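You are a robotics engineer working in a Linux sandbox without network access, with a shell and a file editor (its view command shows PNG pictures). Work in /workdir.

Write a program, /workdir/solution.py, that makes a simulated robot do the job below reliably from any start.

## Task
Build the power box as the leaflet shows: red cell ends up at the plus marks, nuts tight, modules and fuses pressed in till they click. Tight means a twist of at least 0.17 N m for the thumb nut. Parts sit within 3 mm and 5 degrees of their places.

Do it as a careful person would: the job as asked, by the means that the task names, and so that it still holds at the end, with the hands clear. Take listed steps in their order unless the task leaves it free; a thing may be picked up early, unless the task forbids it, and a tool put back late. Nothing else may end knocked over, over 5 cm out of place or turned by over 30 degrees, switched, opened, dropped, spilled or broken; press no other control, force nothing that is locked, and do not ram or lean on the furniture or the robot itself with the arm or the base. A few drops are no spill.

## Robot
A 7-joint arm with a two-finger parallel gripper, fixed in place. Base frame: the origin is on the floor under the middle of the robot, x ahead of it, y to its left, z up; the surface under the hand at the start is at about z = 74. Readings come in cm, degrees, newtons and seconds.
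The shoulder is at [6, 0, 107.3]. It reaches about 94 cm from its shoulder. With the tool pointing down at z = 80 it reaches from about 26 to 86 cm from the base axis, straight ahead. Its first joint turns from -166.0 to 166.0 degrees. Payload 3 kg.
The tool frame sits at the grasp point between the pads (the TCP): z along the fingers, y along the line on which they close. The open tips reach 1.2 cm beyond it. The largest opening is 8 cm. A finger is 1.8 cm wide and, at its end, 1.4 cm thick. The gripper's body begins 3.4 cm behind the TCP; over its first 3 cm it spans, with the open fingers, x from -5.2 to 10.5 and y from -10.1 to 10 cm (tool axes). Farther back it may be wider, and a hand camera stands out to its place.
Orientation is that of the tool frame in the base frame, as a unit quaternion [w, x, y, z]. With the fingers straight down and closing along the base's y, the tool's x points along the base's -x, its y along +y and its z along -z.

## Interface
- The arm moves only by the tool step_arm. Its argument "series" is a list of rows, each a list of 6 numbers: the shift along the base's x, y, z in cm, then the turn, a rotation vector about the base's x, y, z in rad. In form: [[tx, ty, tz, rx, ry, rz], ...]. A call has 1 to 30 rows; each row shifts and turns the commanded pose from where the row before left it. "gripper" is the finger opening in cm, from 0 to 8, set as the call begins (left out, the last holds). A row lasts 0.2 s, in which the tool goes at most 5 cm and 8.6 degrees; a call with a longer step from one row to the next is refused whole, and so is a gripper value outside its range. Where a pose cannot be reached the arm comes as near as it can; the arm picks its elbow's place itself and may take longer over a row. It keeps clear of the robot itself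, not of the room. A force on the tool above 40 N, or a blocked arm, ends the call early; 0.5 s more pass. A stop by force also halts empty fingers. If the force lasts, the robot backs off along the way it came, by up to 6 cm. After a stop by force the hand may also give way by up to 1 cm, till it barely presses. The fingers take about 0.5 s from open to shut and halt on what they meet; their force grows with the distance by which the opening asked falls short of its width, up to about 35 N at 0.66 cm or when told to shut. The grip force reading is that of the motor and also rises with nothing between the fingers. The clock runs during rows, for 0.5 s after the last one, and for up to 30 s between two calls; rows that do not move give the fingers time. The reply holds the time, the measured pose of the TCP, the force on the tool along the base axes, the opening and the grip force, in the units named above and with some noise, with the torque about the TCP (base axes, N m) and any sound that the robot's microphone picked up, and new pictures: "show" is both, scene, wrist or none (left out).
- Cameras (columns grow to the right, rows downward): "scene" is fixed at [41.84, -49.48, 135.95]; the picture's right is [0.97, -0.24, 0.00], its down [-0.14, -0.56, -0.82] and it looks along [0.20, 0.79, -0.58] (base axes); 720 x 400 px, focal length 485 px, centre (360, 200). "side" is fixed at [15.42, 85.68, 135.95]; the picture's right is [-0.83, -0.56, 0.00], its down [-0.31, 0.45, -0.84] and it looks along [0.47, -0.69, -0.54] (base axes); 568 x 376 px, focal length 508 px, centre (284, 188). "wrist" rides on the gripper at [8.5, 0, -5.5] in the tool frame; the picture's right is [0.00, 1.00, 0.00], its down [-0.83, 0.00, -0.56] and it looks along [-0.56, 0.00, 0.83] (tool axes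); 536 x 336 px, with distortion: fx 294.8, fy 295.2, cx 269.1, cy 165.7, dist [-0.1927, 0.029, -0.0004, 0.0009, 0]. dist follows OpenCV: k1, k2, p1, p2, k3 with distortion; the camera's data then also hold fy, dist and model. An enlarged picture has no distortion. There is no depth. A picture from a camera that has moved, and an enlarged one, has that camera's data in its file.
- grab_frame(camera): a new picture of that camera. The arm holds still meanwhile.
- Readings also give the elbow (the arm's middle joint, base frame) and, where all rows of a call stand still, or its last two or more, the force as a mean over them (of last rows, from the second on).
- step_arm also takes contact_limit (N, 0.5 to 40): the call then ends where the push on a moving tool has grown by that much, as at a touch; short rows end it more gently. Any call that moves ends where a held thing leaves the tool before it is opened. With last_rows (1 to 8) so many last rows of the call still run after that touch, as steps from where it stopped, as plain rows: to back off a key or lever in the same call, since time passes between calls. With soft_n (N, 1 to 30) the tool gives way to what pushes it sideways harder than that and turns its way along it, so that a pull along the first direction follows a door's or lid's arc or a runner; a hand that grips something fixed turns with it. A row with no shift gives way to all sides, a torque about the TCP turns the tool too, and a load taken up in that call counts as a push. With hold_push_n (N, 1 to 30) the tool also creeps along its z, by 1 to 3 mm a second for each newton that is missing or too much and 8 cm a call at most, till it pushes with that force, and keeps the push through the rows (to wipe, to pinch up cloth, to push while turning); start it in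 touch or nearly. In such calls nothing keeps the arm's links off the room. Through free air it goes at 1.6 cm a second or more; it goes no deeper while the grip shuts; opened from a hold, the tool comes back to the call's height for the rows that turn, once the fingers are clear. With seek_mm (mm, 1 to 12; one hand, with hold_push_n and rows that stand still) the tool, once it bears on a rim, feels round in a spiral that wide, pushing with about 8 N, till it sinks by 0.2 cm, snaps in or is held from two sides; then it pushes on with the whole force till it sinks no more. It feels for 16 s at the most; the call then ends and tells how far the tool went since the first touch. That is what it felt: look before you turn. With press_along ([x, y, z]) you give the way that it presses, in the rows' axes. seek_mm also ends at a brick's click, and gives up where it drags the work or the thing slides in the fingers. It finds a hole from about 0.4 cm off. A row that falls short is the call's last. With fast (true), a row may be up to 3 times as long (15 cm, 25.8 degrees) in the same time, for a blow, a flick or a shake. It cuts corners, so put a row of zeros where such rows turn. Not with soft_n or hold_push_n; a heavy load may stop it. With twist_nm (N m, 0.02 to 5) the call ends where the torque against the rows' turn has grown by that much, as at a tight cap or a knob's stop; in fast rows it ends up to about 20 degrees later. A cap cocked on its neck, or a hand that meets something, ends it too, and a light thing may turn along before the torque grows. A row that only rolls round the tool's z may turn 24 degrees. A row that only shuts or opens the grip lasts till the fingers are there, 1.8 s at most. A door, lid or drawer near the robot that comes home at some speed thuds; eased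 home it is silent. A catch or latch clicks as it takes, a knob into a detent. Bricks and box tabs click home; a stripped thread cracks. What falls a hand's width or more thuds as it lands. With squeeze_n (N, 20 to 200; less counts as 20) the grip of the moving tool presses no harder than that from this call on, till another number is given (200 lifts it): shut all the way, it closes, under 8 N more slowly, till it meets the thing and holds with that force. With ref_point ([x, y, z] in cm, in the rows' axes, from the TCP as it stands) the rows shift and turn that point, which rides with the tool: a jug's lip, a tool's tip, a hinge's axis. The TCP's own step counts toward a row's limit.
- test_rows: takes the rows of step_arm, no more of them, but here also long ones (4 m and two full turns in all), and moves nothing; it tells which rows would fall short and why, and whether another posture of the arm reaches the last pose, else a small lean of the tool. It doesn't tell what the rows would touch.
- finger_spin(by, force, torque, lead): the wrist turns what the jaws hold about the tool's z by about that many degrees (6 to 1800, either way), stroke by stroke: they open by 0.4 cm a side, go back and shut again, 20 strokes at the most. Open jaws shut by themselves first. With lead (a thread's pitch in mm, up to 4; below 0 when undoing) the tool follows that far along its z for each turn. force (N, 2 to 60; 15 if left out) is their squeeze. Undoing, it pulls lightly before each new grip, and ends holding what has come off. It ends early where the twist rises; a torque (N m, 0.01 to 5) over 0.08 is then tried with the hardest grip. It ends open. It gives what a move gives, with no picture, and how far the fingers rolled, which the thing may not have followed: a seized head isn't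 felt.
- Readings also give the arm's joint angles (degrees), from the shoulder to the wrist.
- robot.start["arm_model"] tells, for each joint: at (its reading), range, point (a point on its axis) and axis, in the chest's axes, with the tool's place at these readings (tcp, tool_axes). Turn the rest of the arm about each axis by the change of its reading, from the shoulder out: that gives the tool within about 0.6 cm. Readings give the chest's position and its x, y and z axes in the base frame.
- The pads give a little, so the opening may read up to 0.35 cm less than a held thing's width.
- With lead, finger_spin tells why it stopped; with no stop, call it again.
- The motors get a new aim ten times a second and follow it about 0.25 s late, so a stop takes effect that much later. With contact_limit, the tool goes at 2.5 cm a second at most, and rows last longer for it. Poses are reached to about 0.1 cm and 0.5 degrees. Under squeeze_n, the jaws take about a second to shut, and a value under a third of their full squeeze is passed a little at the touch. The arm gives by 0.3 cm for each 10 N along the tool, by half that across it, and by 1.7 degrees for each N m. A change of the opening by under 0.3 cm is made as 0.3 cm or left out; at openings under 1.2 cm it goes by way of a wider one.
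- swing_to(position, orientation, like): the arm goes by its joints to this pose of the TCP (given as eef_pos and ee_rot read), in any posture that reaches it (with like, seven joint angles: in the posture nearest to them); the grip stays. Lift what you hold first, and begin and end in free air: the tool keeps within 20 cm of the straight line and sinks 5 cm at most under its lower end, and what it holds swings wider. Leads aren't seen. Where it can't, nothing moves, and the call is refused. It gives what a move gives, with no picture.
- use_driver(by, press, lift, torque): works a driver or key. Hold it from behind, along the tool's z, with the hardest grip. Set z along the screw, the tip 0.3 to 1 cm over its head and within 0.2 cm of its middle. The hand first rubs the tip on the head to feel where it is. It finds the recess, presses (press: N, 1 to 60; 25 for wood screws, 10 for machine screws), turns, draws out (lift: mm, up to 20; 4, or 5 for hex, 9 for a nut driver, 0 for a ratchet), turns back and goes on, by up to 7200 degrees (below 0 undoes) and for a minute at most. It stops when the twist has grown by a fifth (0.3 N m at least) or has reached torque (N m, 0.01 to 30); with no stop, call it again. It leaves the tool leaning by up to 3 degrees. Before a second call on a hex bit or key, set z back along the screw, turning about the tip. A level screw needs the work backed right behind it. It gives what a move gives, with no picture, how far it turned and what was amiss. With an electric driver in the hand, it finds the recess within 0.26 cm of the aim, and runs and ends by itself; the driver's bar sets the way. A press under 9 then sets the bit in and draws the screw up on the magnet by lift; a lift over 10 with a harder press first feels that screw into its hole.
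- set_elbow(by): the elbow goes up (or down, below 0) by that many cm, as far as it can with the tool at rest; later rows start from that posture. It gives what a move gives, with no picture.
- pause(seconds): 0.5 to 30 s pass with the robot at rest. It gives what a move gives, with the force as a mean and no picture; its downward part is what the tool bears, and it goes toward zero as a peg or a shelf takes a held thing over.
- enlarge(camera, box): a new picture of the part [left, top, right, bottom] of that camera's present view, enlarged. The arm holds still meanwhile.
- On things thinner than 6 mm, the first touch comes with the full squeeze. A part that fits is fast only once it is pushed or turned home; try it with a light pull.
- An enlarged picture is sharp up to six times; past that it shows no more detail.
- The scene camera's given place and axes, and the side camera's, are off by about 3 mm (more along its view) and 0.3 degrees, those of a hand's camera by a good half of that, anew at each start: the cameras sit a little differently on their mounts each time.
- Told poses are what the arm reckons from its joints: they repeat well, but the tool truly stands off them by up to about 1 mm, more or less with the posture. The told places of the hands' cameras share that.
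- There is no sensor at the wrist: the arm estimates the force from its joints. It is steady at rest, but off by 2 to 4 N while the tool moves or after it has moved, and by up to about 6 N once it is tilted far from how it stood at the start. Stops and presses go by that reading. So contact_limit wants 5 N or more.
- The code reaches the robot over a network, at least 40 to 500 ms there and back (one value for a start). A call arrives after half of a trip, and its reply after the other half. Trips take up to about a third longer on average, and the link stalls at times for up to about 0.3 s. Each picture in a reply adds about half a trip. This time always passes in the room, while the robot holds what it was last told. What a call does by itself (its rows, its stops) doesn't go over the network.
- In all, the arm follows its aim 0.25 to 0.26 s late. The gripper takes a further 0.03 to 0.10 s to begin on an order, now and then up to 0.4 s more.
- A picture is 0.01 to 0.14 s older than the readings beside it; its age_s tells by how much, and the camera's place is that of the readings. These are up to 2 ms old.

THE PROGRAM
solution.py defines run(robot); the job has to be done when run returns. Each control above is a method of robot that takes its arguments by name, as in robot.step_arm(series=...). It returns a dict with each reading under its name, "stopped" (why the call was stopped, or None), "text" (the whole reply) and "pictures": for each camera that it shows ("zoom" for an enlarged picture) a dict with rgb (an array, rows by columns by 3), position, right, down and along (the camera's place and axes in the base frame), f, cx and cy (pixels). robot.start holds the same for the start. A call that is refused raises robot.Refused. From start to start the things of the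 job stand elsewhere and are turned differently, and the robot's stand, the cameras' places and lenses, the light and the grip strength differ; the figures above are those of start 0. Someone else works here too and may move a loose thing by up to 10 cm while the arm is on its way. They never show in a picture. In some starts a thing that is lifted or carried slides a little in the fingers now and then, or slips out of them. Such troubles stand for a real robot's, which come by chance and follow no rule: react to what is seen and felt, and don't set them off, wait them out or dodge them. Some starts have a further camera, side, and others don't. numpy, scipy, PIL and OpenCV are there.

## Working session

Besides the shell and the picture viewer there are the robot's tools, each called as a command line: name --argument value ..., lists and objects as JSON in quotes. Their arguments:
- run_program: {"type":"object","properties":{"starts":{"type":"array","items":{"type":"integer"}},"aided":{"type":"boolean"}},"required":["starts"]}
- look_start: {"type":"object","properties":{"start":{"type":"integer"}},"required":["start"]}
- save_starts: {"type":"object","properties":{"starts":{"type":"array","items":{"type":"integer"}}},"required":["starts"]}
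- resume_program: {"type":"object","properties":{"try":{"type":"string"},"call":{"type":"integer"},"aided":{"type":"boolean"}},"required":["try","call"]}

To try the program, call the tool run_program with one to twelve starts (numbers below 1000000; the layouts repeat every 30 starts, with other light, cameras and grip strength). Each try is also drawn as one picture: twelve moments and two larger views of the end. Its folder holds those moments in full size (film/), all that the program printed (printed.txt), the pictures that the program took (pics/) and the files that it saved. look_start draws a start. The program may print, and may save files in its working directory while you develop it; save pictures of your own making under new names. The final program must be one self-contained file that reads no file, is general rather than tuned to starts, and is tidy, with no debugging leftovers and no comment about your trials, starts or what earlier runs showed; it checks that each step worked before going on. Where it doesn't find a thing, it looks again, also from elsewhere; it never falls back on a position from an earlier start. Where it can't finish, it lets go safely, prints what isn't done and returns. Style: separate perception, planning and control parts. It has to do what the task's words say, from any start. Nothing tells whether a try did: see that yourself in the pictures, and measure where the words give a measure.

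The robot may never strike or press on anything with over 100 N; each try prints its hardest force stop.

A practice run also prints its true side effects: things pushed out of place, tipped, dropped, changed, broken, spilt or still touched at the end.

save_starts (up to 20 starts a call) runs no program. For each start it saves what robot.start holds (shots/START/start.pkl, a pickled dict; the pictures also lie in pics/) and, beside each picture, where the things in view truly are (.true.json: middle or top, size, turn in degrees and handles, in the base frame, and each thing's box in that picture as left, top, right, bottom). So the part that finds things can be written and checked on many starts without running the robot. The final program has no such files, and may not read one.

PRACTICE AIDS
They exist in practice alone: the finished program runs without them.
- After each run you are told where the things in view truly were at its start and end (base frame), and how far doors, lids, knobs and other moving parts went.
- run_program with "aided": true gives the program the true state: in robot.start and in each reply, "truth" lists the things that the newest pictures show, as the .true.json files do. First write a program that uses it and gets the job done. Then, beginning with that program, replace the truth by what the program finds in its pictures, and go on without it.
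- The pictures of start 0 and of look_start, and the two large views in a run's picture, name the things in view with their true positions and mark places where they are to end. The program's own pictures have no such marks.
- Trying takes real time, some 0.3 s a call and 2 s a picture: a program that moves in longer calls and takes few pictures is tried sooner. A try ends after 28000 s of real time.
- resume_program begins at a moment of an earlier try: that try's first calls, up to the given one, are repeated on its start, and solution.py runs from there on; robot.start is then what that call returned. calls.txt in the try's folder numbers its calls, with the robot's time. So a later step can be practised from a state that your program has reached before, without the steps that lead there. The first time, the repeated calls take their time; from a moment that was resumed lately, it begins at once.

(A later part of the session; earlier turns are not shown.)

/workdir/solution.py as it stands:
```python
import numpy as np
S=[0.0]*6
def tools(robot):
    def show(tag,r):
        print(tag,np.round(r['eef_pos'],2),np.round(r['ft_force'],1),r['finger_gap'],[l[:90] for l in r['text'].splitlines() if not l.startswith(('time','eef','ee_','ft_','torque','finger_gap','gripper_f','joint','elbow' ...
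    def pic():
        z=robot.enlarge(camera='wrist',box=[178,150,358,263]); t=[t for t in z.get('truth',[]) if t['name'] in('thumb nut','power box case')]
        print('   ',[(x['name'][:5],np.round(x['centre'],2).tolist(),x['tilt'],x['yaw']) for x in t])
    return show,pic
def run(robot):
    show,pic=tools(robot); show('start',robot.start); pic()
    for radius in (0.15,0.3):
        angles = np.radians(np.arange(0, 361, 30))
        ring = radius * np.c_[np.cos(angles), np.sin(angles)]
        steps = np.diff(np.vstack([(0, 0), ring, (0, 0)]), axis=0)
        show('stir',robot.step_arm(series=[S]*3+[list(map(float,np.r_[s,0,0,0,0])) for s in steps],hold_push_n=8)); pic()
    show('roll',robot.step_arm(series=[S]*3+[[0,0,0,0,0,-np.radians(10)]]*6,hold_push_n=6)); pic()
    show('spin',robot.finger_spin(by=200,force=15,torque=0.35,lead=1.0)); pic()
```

```bash
cd /workdir && ls && ls src dev && wc -l src/* && cat dev/build.sh && cat dev/ed.py
```

```text
dev
pics
runs
shots
solution.py
src
start0
view
dev:
base.py
brief.sh
build.sh
caseP.pkl
caseP2.pkl
dims.py
dims_case.py
dims_case2.py
dims_case3.py
dims_pad.py
dims_parts.py
ed.py
final_candidate_1.py
handgrid.py
lib.py
mount0.pkl
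probe_head.py
rep.py
sh.py
sheet.py
sol_060.py
src_036
src_042
src_044
src_053
t_base.py
t_cal.py
t_cal2.py
t_case.py
t_det.py
t_fam.py
t_far.py
t_flip.py
t_hold.py
t_hold2.py
t_hold3.py
t_hold4.py
t_lean.py
t_lean2.py
t_logs.py
t_nut.py
t_odd.py
t_plan.py
t_refit.py
t_seen.py
t_strat.py
t_thread.py
t_topple.py
t_upd.py
truth.py
x_1.py
x_exp.py
x_fuse.py
x_log.py
x_log_036.py
x_res.py
x_survey.py
x_t0.py

src:
10_geometry.py
20_models.py
30_vision.py
35_calibration.py
40_finding.py
45_scene.py
47_checks.py
50_kinematics.py
55_room.py
60_transfers.py
65_steps.py
70_arm.py
75_lookout.py
80_hand.py
90_job.py
   157 src/10_geometry.py
   224 src/20_models.py
   192 src/30_vision.py
    27 src/35_calibration.py
   198 src/40_finding.py
   267 src/45_scene.py
    45 src/47_checks.py
    87 src/50_kinematics.py
    76 src/55_room.py
   241 src/60_transfers.py
   231 src/65_steps.py
   114 src/70_arm.py
   115 src/75_lookout.py
   295 src/80_hand.py
   114 src/90_job.py
  2383 total
#!/bin/bash
# build.sh [extra files]: src/*.py (+ extras) -> solution.py
cd /workdir
python3 - "$@" <<'PY'
import sys,glob,ast
parts=[open(f).read().strip('\n') for f in sorted(glob.glob('src/*.py'))+sys.argv[1:]]
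s='\n\n\n'.join(parts)+'\n'
ast.parse(s); open('solution.py','w').write(s)
PY
def rep(f,a,b,n=1):
    s=open('/workdir/'+f).read()
    assert s.count(a)>=1,(f,a)
    assert n==0 or s.count(a)==n,(f,a,s.count(a))
    open('/workdir/'+f,'w').write(s.replace(a,b))
```

```bash
cd /workdir && cat src/70_arm.py src/80_hand.py
```

```text
# ======================================================================================
# Control: the arm, the gripper and the wrist camera
# ======================================================================================

STILL = [0.0] * 6


class Arm:
    """Drives the robot and keeps its latest readings. Moves start from the measured pose."""

    def __init__(self, robot):
        self.robot = robot
        self.kinematics = Kinematics(robot.start["arm_model"], np.array(robot.start["chest position"]))
        self.lens = robot.start["pictures"]["wrist"]
        self.frame = np.array(self.lens["rgb"].shape[1::-1])
        self.gain, self.mounting, self.clicks = None, np.eye(4), 0
        self.read(robot.start)

    def read(self, reply):
        w, x, y, z = reply["ee_rot"]
        self.tool = pose(reply["eef_pos"], Rotation.from_quat([x, y, z, w]).as_matrix())
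        self.joints = np.array(reply["joint angles"], float)
        self.gap, self.force = reply["finger_gap"], np.array(reply["ft_force"], float)
        self.gripping = self.gap > 0.25 and reply["gripper_force"] > 10.0
        self.stopped, self.text = reply["stopped"], reply["text"]
        sounds = " ".join(line for line in self.text.splitlines() if line.startswith("heard"))
        self.clicks += "snap" in sounds or "click" in sounds

    def steps(self, rows, **options):
        """Runs rows of shifts and turns; says whether they all ran."""
        for first in range(0, len(rows), 30):
            self.read(self.robot.step_arm(series=np.array(rows[first:first + 30], float).tolist(), **options))
            if self.stopped:
                return False
        return True

    def follow(self, path, **options):
        """Goes through poses, in straight rows from each to the next."""
        poses = [self.tool]
        for goal in path:
            poses += between(poses[-1], goal, 4.5, 8.2)
        return self.steps([difference(a, b) for a, b in zip(poses, poses[1:])], **options)

    def move(self, goal, length=4.0, **options):
        return self.follow(between(self.tool, goal, length, 7.5), **options)

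    def lower(self, goal, length, limit, slack, **options):
        """Moves to a pose till the tool bears on something; says whether it came within 'slack' of it.

        The force reading wanders, so a stop is believed only when a second try gets no farther.
        """
        left = np.inf
        while not self.move(goal, length, contact_limit=limit, **options) and apart(self.tool, goal)[0] > slack:
            before, left = left, apart(self.tool, goal)[0]
            if left > before - 0.3:
                break
        return apart(self.tool, goal)[0] <= slack

    def swing(self, goal, joints):
        x, y, z, w = Rotation.from_matrix(goal[:3, :3]).as_quat().tolist()
        self.read(self.robot.swing_to(position=goal[:3, 3].tolist(), orientation=[w, x, y, z], like=joints.tolist()))
        if apart(self.tool, goal)[0] > 1.0:
            raise Trouble("the arm did not get to where it was sent")

    def grip(self, opening):
        self.steps([STILL] * (2 + int(abs(opening - self.gap) > 1.5)), gripper=float(np.clip(opening, 0.0, 8.0)))

    def feel_in(self):
        """Feels round for the way down; says whether the held part sank, or is guided on both sides."""
        self.steps([STILL] * 3, hold_push_n=8, seek_mm=4, press_along=[0, 0, -1])
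        return "bears again" in self.text

    def start_thread(self):
        """Turns the held nut a little under a push, so that its thread catches before the jaws first let go."""
        self.steps([STILL] * 3 + [np.r_[0, 0, 0, -np.radians(10) * Z]] * 6, hold_push_n=6)

    def spin(self, squeeze, torque):
        """Screws down what is between the jaws till it stops; returns the twist that the wrist felt then."""
        for _ in range(4):
            self.read(self.robot.finger_spin(by=900, force=squeeze, torque=torque, lead=1.0))
            if "stopped" in self.text:
                break
        slipping = re.search(r"at about ([\d.]+) N m", self.text)
        return torque if "rose to the torque" in self.text else float(slipping[1]) if slipping else 0.0

    def lens_pixels(self, points):
        """Where points fall in the wrist camera's own, distorted picture."""
        local = apply(inverse(self.tool @ MOUNT @ self.mounting), points)
        flat = np.clip(local[:, :2] / np.maximum(local[:, 2:], 0.5), -1.3, 1.3)
        squared = (flat ** 2).sum(1, keepdims=True)
        k1, k2 = self.lens["dist"][:2]
        return self.lens["f"] * flat * (1 + k1 * squared + k2 * squared ** 2) + (self.lens["cx"], self.lens["cy"])

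    def picture(self, centre, width):
        """An enlarged wrist picture, 'width' pixels of the camera's own wide."""
        size = np.clip(width, self.frame[0] / 6, self.frame[0]) * self.frame / self.frame[0]
        low = np.clip(np.asarray(centre) - size / 2, 0, self.frame - size)
        picture = self.robot.enlarge(camera="wrist", box=[int(v) for v in np.r_[low, low + size]])["pictures"]["zoom"]
        if self.gain is None:
            self.gain = white_balance(picture["rgb"])
        return View(picture, self.gap, self.gain, self.mounting)

    def picture_of(self, points):
        """The most enlarged wrist picture that holds these points."""
        pixels = np.clip(self.lens_pixels(np.asarray(points, float)), 0, self.frame)
        low, high = pixels.min(0), pixels.max(0)
        return self.picture((low + high) / 2, ((high - low + 6) * self.frame[0] / self.frame).max())

    def picture_ahead(self):
        """All that the wrist camera sees over the finger tips."""
        rows = self.lens_pixels(apply(self.tool, [(0.9, 0.0, TIP)]))[0, 1]
        return self.picture((self.frame[0] / 2, rows / 2), rows * self.frame[0] / self.frame[1])


# ======================================================================================
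# Control: handling the parts
# ======================================================================================

NUT_TORQUE = 0.35                # N m; twice what counts as tight
SURELY_TIGHT = 0.25              # N m; tight, with room for the error of the reading
LIGHT_SQUEEZE = 15               # N
FIRM_SQUEEZE = 60                # N; more than the gripper has
MOST_PUSH = 34.0                 # N


class Hand:
    """Picks parts up, sets them down, and fits them into the case."""

    def __init__(self, arm, planner, scene, lookout):
        self.arm, self.planner, self.scene, self.lookout = arm, planner, scene, lookout
        self.width, self.rest, self.missed = 0.0, None, {}

    def wrongly_missed(self, part):
        """Whether a thing has been found again just where a close view missed it; glare can spoil such a view."""
        return np.linalg.norm(self.missed.pop(part.kind, np.inf) - part.middle) < 0.5

    def approach(self, part, tool, joints, gap):
        """Hovers over a part and checks its pose; returns the tool's pose corrected to it."""
        planned, middle = part.pose, part.middle
        self.lookout.travel(self.planner.hover(tool, gap, Room(self.scene, part)), joints, gap)
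        if self.wrongly_missed(part):
            return tool
        self.scene.update(self.arm.picture_of(part.surroundings(1.7)))
        goal = part.pose @ inverse(planned) @ tool
        far, wide = apart(tool, goal)
        if part not in self.scene.parts or far > 0.7 or wide > 10.0:
            self.missed[part.kind] = middle
            raise Trouble(f"the {part.kind.name} is not where it was")
        return goal

    def pick(self, part, transfer):
        arm, scene, grasp = self.arm, self.scene, transfer.grasp
        goal = self.approach(part, grasp.tool, transfer.joints, grasp.opening)
        if not (arm.lower(raised(goal, 2.5), 1.0, 10, 0.5) and arm.lower(goal, 0.5, 8, 0.25)):
            raise Trouble(f"the fingers met something beside the {part.kind.name}")
        arm.grip(0.0)
        if not -0.5 < arm.gap - grasp.width < 0.2:
            arm.grip(grasp.opening)
            scene.forget(part)
            raise Trouble(f"the fingers did not close on the {part.kind.name} as they should")
        self.width, self.rest = arm.gap, part.kind.resting(part.pose)
        scene.held, scene.hold = part, grasp.hold @ shift(*difference(goal, arm.tool)[:3] @ goal[:3, :3] * (1, 0, 1))

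    def check_grip(self):
        """Keeps the held part's pose up to date, or gives the part up for lost."""
        scene, part = self.scene, self.scene.held
        if "left the tool" in self.arm.text or self.arm.gap < self.width - 0.45:
            scene.forget(part)
            scene.vanished.append(np.r_[self.arm.tool[:2, 3], scene.table + 2.0])
            scene.held = None
            raise Trouble(f"the {part.kind.name} slipped out of the fingers")
        scene.track(self.arm.tool)

    def carry(self, path):
        level = max(p[2, 3] for p in path)
        across = max(i for i, p in enumerate(path) if p[2, 3] > level - 0.01) + 1
        done = self.arm.follow(path[:across])
        self.check_grip()
        if done and level > path[-1][2, 3] + 0.05:
            self.arm.lower(path[-1], 1.0, 12, 0.4)
            self.check_grip()
        if apart(self.arm.tool, path[-1])[0] > 0.8:
            raise Trouble(f"the {self.scene.held.kind.name} was stopped on its way")

    def measure_hold(self, also=()):
        """Sees how the part sits in the fingers. Returns the picture, which holds the other points too;
        or None if the part has slid too far to be sure of it."""
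        scene, part = self.scene, self.scene.held
        view = self.arm.picture_of(np.vstack([part.surroundings(1.25), *also]))
        where, support = held_pose(view, part.kind, part.pose, self.arm.tool, scene.bodies(view, part))
        if support < (0.6 if part.kind is NUT else 0.35):
            return None
        part.pose, scene.hold = where, inverse(where) @ self.arm.tool
        return view

    def release(self, gently=False):
        """Opens the fingers. Easing the squeeze first keeps a light part from springing away."""
        gap = self.arm.gap
        if gently and gap > 1.2:
            self.arm.grip(gap + 0.1)
        self.arm.grip(gap + 0.8)
        self.scene.held = None

    def set_down(self, target):
        """Sets the held part on the table. One that may be left leaning has to be found again."""
        arm, part = self.arm, self.scene.held
        sure = self.measure_hold() is not None
        goal = shift(*apply(target, part.kind.middle) - part.middle) @ arm.tool
        goal = raised(goal, table_lift(goal, self.scene.table - 0.1))
        if sure:
            arm.move(raised(goal, 0.9))
        touched = arm.lower(raised(goal, -0.7), 0.12, 5, 1.1)
        self.check_grip()
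        if sure and not touched:
            raise Trouble(f"the {part.kind.name} met something above the table")
        self.release(gently=True)
        part.pose, part.sharpness = target, 0.0
        if not sure or all(abs(target[2, 2] - rest[2, 2]) > 0.01 for rest in part.kind.rests):
            self.scene.forget(part)
        arm.move(raised(arm.tool, 3.0), 1.0)

    def put_aside(self, strategy, first):
        """Looks round with the part in the hand, and sets it down on a free spot as it lay before."""
        arm, scene = self.arm, self.scene
        self.check_grip()
        scene.case.sharpness = 0.0
        self.lookout.look_at(scene.case.middle, 38.0, first)
        self.check_grip()
        if not scene.of(CASE):
            self.lookout.find_case()
        grasp = Grasp(arm.tool, scene.hold, self.width, self.width, joints=arm.joints)
        transfer = strategy.to_free_spot(grasp, self.rest)
        self.carry(transfer.path)
        self.set_down(transfer.target)

    def let_go(self):
        """Lowers the held part onto whatever is under it and opens the fingers."""
        self.arm.lower(raised(self.arm.tool, self.scene.table - self.arm.tool[2, 3]), 0.5, 6, 0.3)
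        self.scene.forget(self.scene.held)
        self.release()

    def drag(self, part, drag):
        """Slides a part over the table under the shut finger tips."""
        arm = self.arm
        goal = self.approach(part, drag.tool, drag.joints, 0.0)
        arm.lower(raised(goal, 0.7), 1.0, 8, 0.3)
        arm.lower(raised(goal, -0.4), 0.12, 5, 0.75)
        if abs(arm.tool[2, 3] - goal[2, 3]) > 0.35:
            raise Trouble(f"the finger tips did not find the top of the {part.kind.name}")
        arm.move(shift(*drag.step) @ arm.tool, 0.5, hold_push_n=6, press_along=[0, 0, -1])
        part.pose, part.sharpness = shift(*drag.step) @ part.pose, 0.0
        arm.move(raised(arm.tool, 3.0), 1.0)

    def pull_case(self, drag):
        """Takes the case by a post and slides it over the table."""
        arm, scene = self.arm, self.scene
        if not arm.lower(self.approach(scene.case, drag.tool, drag.joints, 3.0), 1.0, 8, 0.3):
            raise Trouble("the fingers met something beside the post")
        arm.grip(0.0)
        start = arm.tool
        if 0.3 < arm.gap < 0.9:
            arm.move(shift(*drag.step) @ start, 0.3)
        arm.grip(3.0)
        scene.place_case(shift(*0.85 * difference(start, arm.tool)[:2]) @ scene.case.pose)
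        scene.case.sharpness = 0.0
        self.lookout.look_at(scene.case.middle, 36.0)

    def ease_in(self, goal, seat):
        """Lowers the held part into its seat, feeling for the way in where it catches.

        A nut that stands on top of its post is only a little higher than one that has slipped over it.
        """
        arm, slack = self.arm, 0.3
        limit, beyond = (5, 0.45) if seat.kind is NUT else (10, 0.15)
        over = raised(goal, arm.tool[2, 3] - goal[2, 3] - 0.1)
        arm.follow(between(over, raised(goal, -beyond), 0.25, 7.0), contact_limit=limit)
        self.check_grip()
        if seat.kind is NUT and arm.tool[2, 3] > goal[2, 3] + 0.1 and not arm.feel_in():
            return False
        for feel in (False, True, False, True):
            if arm.tool[2, 3] < goal[2, 3] + slack:
                break
            if feel:
                arm.feel_in()
            else:
                arm.move(raised(arm.tool, goal[2, 3] - beyond - arm.tool[2, 3]), 0.25, contact_limit=limit + 2)
            self.check_grip()
        off, deepest = difference(goal, arm.tool), 0.35 + seat.proud * (seat.kind is CELL)
        return -deepest < off[2] < slack and np.linalg.norm(off[:2]) < 0.65

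    def insert(self, seat, local):
        """Brings the held part from above its seat to a pose in the case's frame."""
        arm, scene = self.arm, self.scene
        for _ in range(2):
            view = self.measure_hold([scene.deck_round(local, 4.0)])
            if view is None:
                raise Trouble(f"{seat.name} has slid in the fingers")
            if not (scene.refit_case(view) or self.wrongly_missed(scene.case)):
                self.missed[CASE] = scene.case.middle
                raise Trouble("the case is not where it was")
            goal = scene.case.pose @ local @ scene.hold
            if self.ease_in(goal, seat):
                return
            arm.move(raised(arm.tool, goal[2, 3] + seat.rise - arm.tool[2, 3]), 0.5)
            self.check_grip()
        raise Trouble(f"{seat.name} does not go in")

    def inspect(self, part, seat, place):
        """How far a part stands proud of its place in the case's frame, and how far it is turned."""
        arm, scene = self.arm, self.scene
        arm.move(raised(arm.tool, max(0.0, part.middle[2] + 6.5 - arm.tool[2, 3])))
        heights = [0.0, *np.arange(seat.proud or 0.7, seat.proud + seat.rise - 1.1, 0.7)]
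        for side in (None, 1, 2):
            if side:
                self.lookout.face(part.middle, 20.0, side, part)
            view = arm.picture_of(np.vstack([part.surroundings(1.4), scene.deck_round(place, 3.0)]))
            scene.refit_case(view)
            where, support = seated_pose(view, part.kind, scene.case.pose @ place, heights, scene.bodies(view, part))
            if support > (0.6 if side else 0.4):
                scene.build_in(part, inverse(scene.case.pose) @ where)
                error = difference(scene.case.pose @ place, where)
                return error[2], abs(np.degrees(error[5]))
        scene.forget(part)
        raise Trouble(f"{seat.name} is not in its place")

    def press(self, part, place, most):
        """Presses a part down with the shut finger tips; returns how far it then stands proud."""
        arm, kind = self.arm, part.kind
        top = apply(self.scene.case.pose @ place, kind.corners)
        top = np.r_[(top.min(0) + top.max(0))[:2] / 2, top[:, 2].max()]
        touch = self.planner.touch(top, Room(self.scene, part))
        if touch is None:
            raise Trouble(f"the hand cannot press on the {kind.name}")
        self.lookout.travel(raised(touch.tool, 2.2), touch.joints, 0.0)
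        idle, clicks = arm.force, arm.clicks
        arm.move(raised(touch.tool, -0.4), 0.15, contact_limit=6)
        for _ in range(24):
            push, proud = arm.force - idle, arm.tool[2, 3] - touch.tool[2, 3]
            enough = 12.0 if arm.clicks > clicks else min(most, 28.0)
            if push[2] > most or proud < -0.5 or proud < 0.15 and push[2] > enough:
                break
            arm.steps([np.r_[0.008 * push[:2], -0.22, 0, 0, 0]])
        proud = arm.tool[2, 3] - touch.tool[2, 3]
        arm.move(raised(arm.tool, 4.5))
        return proud

    def screw_down(self, part, seat, place, holding):
        """Runs a nut down its post and tightens it with a firm grip; takes a new hold where that is needed."""
        arm = self.arm
        facing, joints = aimed(yaw_of(arm.tool))[:3, :3], arm.joints
        if holding:
            arm.start_thread()
            arm.spin(LIGHT_SQUEEZE, NUT_TORQUE)
            holding = arm.gap > self.width - 0.45
        for _ in range(4):
            twist = arm.spin(FIRM_SQUEEZE, NUT_TORQUE) if holding else 0.0
            if self.inspect(part, seat, place)[0] < 0.35 and twist >= SURELY_TIGHT:
                return
            hold = pose(apply(part.pose, NUT_HEIGHT * Z / 2), facing) @ shift(z=-0.6)
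            self.lookout.travel(raised(hold, 3.0), joints, 4.2)
            holding = arm.lower(hold, 0.5, 8, 0.25)
        raise DeadEnd(f"{seat.name} does not get tight on its post")

    def push_home(self, part, seat, place):
        """Makes sure that a part which has been let go is home, and presses it there if need be."""
        proud, turned = (seat.proud, 0.0) if part.kind in FUSES else self.inspect(part, seat, place)
        if turned > 3.5:
            raise Trouble(f"{seat.name} is turned by {turned:.0f} degrees")
        if part.kind in [USB, LAMP] + FUSES:
            if not any(abs(self.press(part, place, MOST_PUSH)) < 0.25 for _ in range(2)):
                raise Trouble(f"{seat.name} does not click home")
        elif proud > 0.3 and abs(self.press(part, place, 15.0)) > 0.3:
            raise Trouble(f"{seat.name} does not go down")

    def deliver(self, seat, transfer, local):
        """Takes the held part into its seat and says whether it is still held; if not, it may have dropped in."""
        scene, part = self.scene, self.scene.held
        try:
            self.carry(transfer.path)
            self.insert(seat, local)
        except Trouble as trouble:
            if scene.held or np.linalg.norm(difference(self.arm.tool, transfer.path[-1])[:2]) > 1.0:
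                raise
            print("setback:", trouble)
            scene.parts.append(part)
            return False
        return True

    def fit(self, part, seat, transfer):
        """Picks a part up, fits it into its seat, and makes sure that it is home."""
        scene = self.scene
        local = inverse(scene.case.pose) @ transfer.target
        place = raised(local, -seat.proud)
        self.pick(part, transfer)
        holding = self.deliver(seat, transfer, local)
        scene.held = None
        scene.build_in(part, place)
        try:
            if part.kind is NUT:
                self.screw_down(part, seat, place, holding)
            else:
                self.release()
                self.push_home(part, seat, place)
        except Trouble:
            part.seat = None
            raise
        scene.build_in(part, place)
```

```bash
cd /workdir && cat src/75_lookout.py src/90_job.py; cat runs/065*/printed.txt | head -30; ls runs | tail -20
```

```text
# ======================================================================================
# Control: getting about and looking round
# ======================================================================================

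class Lookout:
    """Takes the hand from place to place, high over the things, and keeps the scene up to date."""

    TURNS = (0, 50, -50, 100, -100, 25, -25, 75, -75)
    PITCHES = (-15, -5, 5, 15, 25, 35)

    def __init__(self, arm, planner, scene):
        self.arm, self.planner, self.scene = arm, planner, scene
        self.not_found = []

    def rise(self):
        left = self.scene.table + SAFE_HEIGHT + CELL_LENGTH * bool(self.scene.held) - self.arm.tool[2, 3]
        if left > 0.5:
            self.arm.move(raised(self.arm.tool, left))

    def travel(self, goal, joints, gap=None):
        """Goes up, swings over to above a pose, and comes down to it gently. 'joints' is a posture near it."""
        arm, room = self.arm, Room(self.scene)
        overhead = self.planner.overhead(goal, joints, room)
        if not overhead:
            raise Trouble("the arm cannot come down there from above")
        self.rise()
        if not self.planner.swings_clear(arm.joints, overhead[1], arm.gap, room):
            for end in (arm.tool, overhead[0]):
                drawn_in = pose(np.r_[52.0 * unit(end[:2, 3]), self.scene.table + 34.0], aimed(yaw_of(end))[:3, :3])
                posture = arm.kinematics.posture(drawn_in)
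                if posture is not None:
                    arm.swing(drawn_in, posture)
        arm.swing(*overhead)
        self.scene.track(arm.tool)
        if gap is not None and not arm.lower(goal, 2.0, 12, 0.5, gripper=float(gap)):
            raise Trouble("the hand met something on its way down")

    def face(self, point, distance, first=0, part=None):
        """Turns the camera on a point, from the side from which a part there shows best."""
        standing = part and part.kind in FUSES and abs(part.pose[2, 2]) > 0.9
        slant = 2 if standing or part and first % 2 else 0
        found, turns, pitches = [], np.roll(self.TURNS, -first), np.roll(self.PITCHES, -slant)
        for tool, joints in self.planner.viewpoints(point, distance, Room(self.scene), turns, pitches):
            found.append((self.scene.hidden_share(part, (tool @ MOUNT)[:3, 3]) if part else 0.0, tool, joints))
            if found[-1][0] < 0.08:
                break
        if found:
            self.travel(*min(found, key=lambda entry: round(entry[0], 1))[1:])
        return bool(found)

    def look_at(self, point, distance, first=0, part=None):
        if self.face(point, distance, first, part):
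            self.scene.update(self.arm.picture_ahead())

    def examine(self, part, first):
        """Looks at a part and all round it; returns it as it is now, or None if it is gone."""
        scene = self.scene
        self.look_at(part.middle, 26.0, first, part)
        part = scene.nearest(part.kind, part.middle, 5.0)
        if part and part.kind in [USB, NUT] + FUSES:
            scene.update(self.arm.picture_of(part.surroundings(2.2)), doubted=part)
            return scene.nearest(part.kind, part.middle, 3.0)
        return part

    def find_case(self, attempt=0):
        """Takes wide views of the table till the case is found, and the leaflet, whose drawings look like it."""
        for y, first in itertools.product((10.0, 45.0, -30.0), (0, 1)):
            if self.face(np.array([68.0, y, self.scene.table]), 50.0, first + 2 * attempt):
                self.scene.update(self.arm.picture(self.arm.frame / 2, self.arm.frame[0]))
            if self.scene.of(CASE) and self.scene.of(LEAFLET):
                break
        if not self.scene.of(CASE):
            raise Trouble("the case is nowhere to be seen")

    def calibrate(self, attempt):
        """Finds how the camera sits on the hand and how high the table is; returns the plus wells."""
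        arm, scene, pads, views = self.arm, self.scene, [], []
        arm.grip(2.0)
        for first in (0, 3, 4):
            if self.face(scene.case.middle - 1.3 * Z, 30.0, first + attempt):
                views.append(arm.picture_of(apply(scene.case.pose, CASE.body[1].vertices * (1.1, 1.15, 1.0))))
                if len(pads) < 2:
                    tips = apply(arm.tool, [(1.2, y, z) for y in (-3.2, 3.2) for z in (-0.8, 1.6)])
                    pads.append((arm.picture_of(tips), arm.gap))
        if not views:
            raise Trouble("the case is out of reach")
        start = settled(views[0], CASE, scene.case.pose, scene.bodies(views[0], scene.case), 0.8)[0]
        mounting, case, supports = calibrate(pads, [(view, scene.bodies(view, scene.case)) for view in views], start)
        if min(supports[:len(pads)]) < 0.55 or min(supports[len(pads):]) < 0.7:
            scene.forget(scene.case)
            raise Trouble("the views of the case do not agree")
        arm.mounting = mounting
        for part in scene.parts:
            part.pose = raised(part.pose, case[2, 3] - scene.table)
        scene.table, scene.case_way = case[2, 3], case[:3, 0]
        scene.place_case(case)
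        return plus_wells(views, case)

    def search(self, needed):
        """Looks for the missing things: first where any vanished, then all over the table, then from other sides."""
        scene = self.scene
        tiles = [np.array([x, scene.case.middle[1] + y, scene.table]) for x, y in
                 ((76, 0), (76, 33), (48, 33), (48, 0), (48, -33), (76, -33))]
        looks = [(point, 36.0, 0) for point in scene.vanished[::-1][:2]] + [(tile, 41.0, 0) for tile in tiles]
        looks += [(point, 30.0, side) for point in scene.vanished[::-1][:2] for side in (3, 4)]
        looks += [(tile + (3.0 * side, 9.0 * side, 0), 36.0, 1 + (side < 0)) for side in (1, -1) for tile in tiles]
        for point, distance, first in looks:
            if all(kind in self.not_found and kind not in needed for kind in scene.missing()):
                break
            self.look_at(point, distance, first)
        scene.vanished, self.not_found = [], scene.missing()
        if CASE in self.not_found:
            self.find_case()


# ======================================================================================
# The job
# ======================================================================================

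TABLE_HEIGHT = 74.0              # roughly; the calibration refines it
COMPUTING_ERRORS = (ValueError, IndexError, QhullError, cv2.error)   # from a picture that gives too little to work on


class Job:
    """Works through the leaflet's steps; after a setback it looks again and goes on."""

    def __init__(self, robot):
        self.troubles = (Trouble, robot.Refused) + COMPUTING_ERRORS
        self.arm, self.scene = Arm(robot), Scene(TABLE_HEIGHT)
        self.planner = Planner(self.arm.kinematics)
        self.strategy, self.lookout = Strategy(self.planner, self.scene), Lookout(self.arm, self.planner, self.scene)
        self.hand = Hand(self.arm, self.planner, self.scene, self.lookout)
        self.steps = build_steps(WELLS)

    def choose(self, seats, setbacks):
        """A loose part and an empty seat for it: the easiest pair, or another one after a setback."""
        pairs = [(part, seat) for seat in seats for part in self.scene.loose(seat.kind)]
        if not pairs:
            raise Trouble("a part is nowhere to be seen")

        def effort(pair):
            part, seat = pair
            return quarter_turns(part.pose, seat.rest), np.linalg.norm(part.middle - self.scene.case.middle)

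        pairs = sorted([pair for pair in pairs if effort(pair)[0] < 2] or pairs, key=effort)
        return pairs[setbacks // 2 % len(pairs)]

    def make_move(self, seats, setbacks):
        """Moves one part: into its seat, or a step nearer to it."""
        self.planner.variety = min(0.7 * (setbacks // 2), 3.0)
        self.lookout.search([seat.kind for seat in seats])
        part, seat = self.choose(seats, setbacks)
        part = self.lookout.examine(part, setbacks)
        if part is None or not self.scene.of(CASE):
            raise Trouble(f"{seat.name} is not where it was")
        part, move, home = self.strategy.next_move(part, seat)
        if home:
            self.hand.fit(part, seat, move)
            seats.remove(seat)
            print("in place:", seat.name)
        elif part is self.scene.case:
            self.hand.pull_case(move)
        elif isinstance(move, Drag):
            self.hand.drag(part, move)
        else:
            self.hand.pick(part, move)
            self.hand.carry(move.path)
            self.hand.set_down(move.target)

    def recover(self):
        """Empties the hand and takes it up."""
        for attempt in range(6):
            try:
                if self.scene.held and attempt < 4:
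                    self.hand.put_aside(self.strategy, attempt)
                elif self.scene.held:
                    self.hand.let_go()
                elif self.arm.gripping:
                    self.hand.release()
                return self.lookout.rise()
            except self.troubles as trouble:
                print("setback:", trouble)

    def prepare(self):
        """Finds the case, calibrates the camera on it and reads its marks."""
        for attempt in range(4):
            try:
                self.lookout.find_case(attempt)
                self.steps = build_steps(self.lookout.calibrate(attempt))
                return
            except self.troubles as trouble:
                print("setback:", trouble)
                self.recover()
        raise Trouble("gave up on the case")

    def take_step(self, seats):
        """Fills the seats of one step of the leaflet."""
        setbacks = 0
        for _ in range(10 + 12 * len(seats)):
            if not seats:
                break
            empty = len(seats)
            try:
                self.make_move(seats, setbacks)
            except self.troubles as trouble:
                print("setback:", trouble)
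                setbacks += 1
                self.recover()
            setbacks *= len(seats) == empty
        if seats:
            raise Trouble("gave up on " + seats[0].name)

    def build(self):
        self.prepare()
        for seats in self.steps:
            self.take_step(seats)


def run(robot):
    job = Job(robot)
    try:
        job.build()
    except Exception as trouble:     # whatever it is, the hand still has to let go safely
        print("stopping:", trouble)
    job.recover()
    left = [seat.name for seats in job.steps for seat in seats]
    print("not done: " + ", ".join(left) if left else "the power box is built")
start [67.04 33.99 87.07] [-0.3  0.1 -1.4] 2.3 ['stopped in row 7: the force on the tool changed by as much as was asked; the commanded pos']
    [('power', [67.0, 25.4, 79.8], 0, -90.0), ('thumb', [50.7, 38.0, 74.8], 0, -63.0), ('thumb', [66.6, 33.9, 86.5], 9, 96.0)]
stir [67.11 33.99 86.75] [0.4 0.3 5.5] 2.34 []
    [('power', [67.0, 25.4, 79.8], 0, -90.0), ('thumb', [50.7, 38.0, 74.8], 0, -63.0), ('thumb', [67.0, 34.0, 86.2], 0, 64.0)]
stir [67.11 33.99 86.75] [-0.3  0.   7.5] 2.34 []
    [('power', [67.0, 25.4, 79.8], 0, -90.0), ('thumb', [50.7, 38.0, 74.8], 0, -63.0), ('thumb', [67.0, 34.0, 86.2], 0, 64.0)]
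roll [67.08 33.88 86.75] [-1.2 -2.7  6. ] 2.34 []
    [('power', [67.0, 25.4, 79.8], 0, -90.0), ('thumb', [50.7, 38.0, 74.8], 0, -63.0), ('thumb', [67.0, 34.0, 86.2], 0, 4.0)]
spin [66.99 33.94 86.68] [ 0.6  1.1 -0.1] 3.65 ['fingers rolled: 200.0', 'strokes: 2']
    [('power', [67.0, 25.4, 79.8], 0, -90.0), ('thumb', [50.7, 38.0, 74.8], 0, -63.0), ('thumb', [67.0, 34.0, 86.2], 0, 164.0)]
056_start1339
057_start1339
058_start1339
059_start1339
060_start1339
061_start1339
062_start1339
063_start20
063_start21
063_start22
063_start23
063_start24
063_start25
063_start26
063_start27
063_start28
063_start29
064_start20
065_start1339
066_start20
```

```bash
cd /workdir && cat solution.py | tail -60; grep -n "case_way" src/*.py; diff <(cat dev/src_053/80_hand.py) src/80_hand.py; diff dev/src_053/70_arm.py src/70_arm.py
```

```text
import numpy as np
S=[0.0]*6
def tools(robot):
    def show(tag,r):
        print(tag,np.round(r['eef_pos'],2),np.round(r['ft_force'],1),r['finger_gap'],[l[:90] for l in r['text'].splitlines() if not l.startswith(('time','eef','ee_','ft_','torque','finger_gap','gripper_f','joint','elbow','chest','mean'))])
    def pic():
        z=robot.enlarge(camera='wrist',box=[178,150,358,263]); t=[t for t in z.get('truth',[]) if t['name'] in('thumb nut','power box case')]
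        print('   ',[(x['name'][:5],np.round(x['centre'],2).tolist(),x['tilt'],x['yaw']) for x in t])
    return show,pic
def run(robot):
    show,pic=tools(robot); show('start',robot.start); pic()
    for radius in (0.15,0.3):
        angles = np.radians(np.arange(0, 361, 30))
        ring = radius * np.c_[np.cos(angles), np.sin(angles)]
        steps = np.diff(np.vstack([(0, 0), ring, (0, 0)]), axis=0)
        show('stir',robot.step_arm(series=[S]*3+[list(map(float,np.r_[s,0,0,0,0])) for s in steps],hold_push_n=8)); pic()
    show('roll',robot.step_arm(series=[S]*3+[[0,0,0,0,0,-np.radians(10)]]*6,hold_push_n=6)); pic()
    show('spin',robot.finger_spin(by=200,force=15,torque=0.35,lead=1.0)); pic()
src/45_scene.py:51:    'case_way' is the way that the case points, once close views have told its ends apart.
src/45_scene.py:58:        self.held, self.hold, self.case_way = None, None, np.zeros(3)
src/45_scene.py:172:        if not shows_pose(evidence.view, kind, where) or kind is CASE and where[:3, 0] @ self.case_way < 0:
src/75_lookout.py:97:        scene.table, scene.case_way = case[2, 3], case[:3, 0]
79c79
<         if support < 0.35:
---
>         if support < (0.6 if part.kind is NUT else 0.35):
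157c157,160
<         """Lowers the held part into its seat, feeling for the way in where it catches."""
---
>         """Lowers the held part into its seat, feeling for the way in where it catches.
> 
>         A nut that stands on top of its post is only a little higher than one that has slipped over it.
>         """
161a165,167
>         self.check_grip()
>         if seat.kind is NUT and arm.tool[2, 3] > goal[2, 3] + 0.1 and not arm.feel_in():
>             return False
163d168
<             self.check_grip()
167c172
<                 arm.steps([STILL] * 3, hold_push_n=8, seek_mm=4, press_along=[0, 0, -1])
---
>                 arm.feel_in()
170c175
<         self.check_grip()
---
>             self.check_grip()
236a242
>             holding = arm.gap > self.width - 0.45
69a70,74
>     def feel_in(self):
>         """Feels round for the way down; says whether the held part sank, or is guided on both sides."""
>         self.steps([STILL] * 3, hold_push_n=8, seek_mm=4, press_along=[0, 0, -1])
>         return "bears again" in self.text
> 
```

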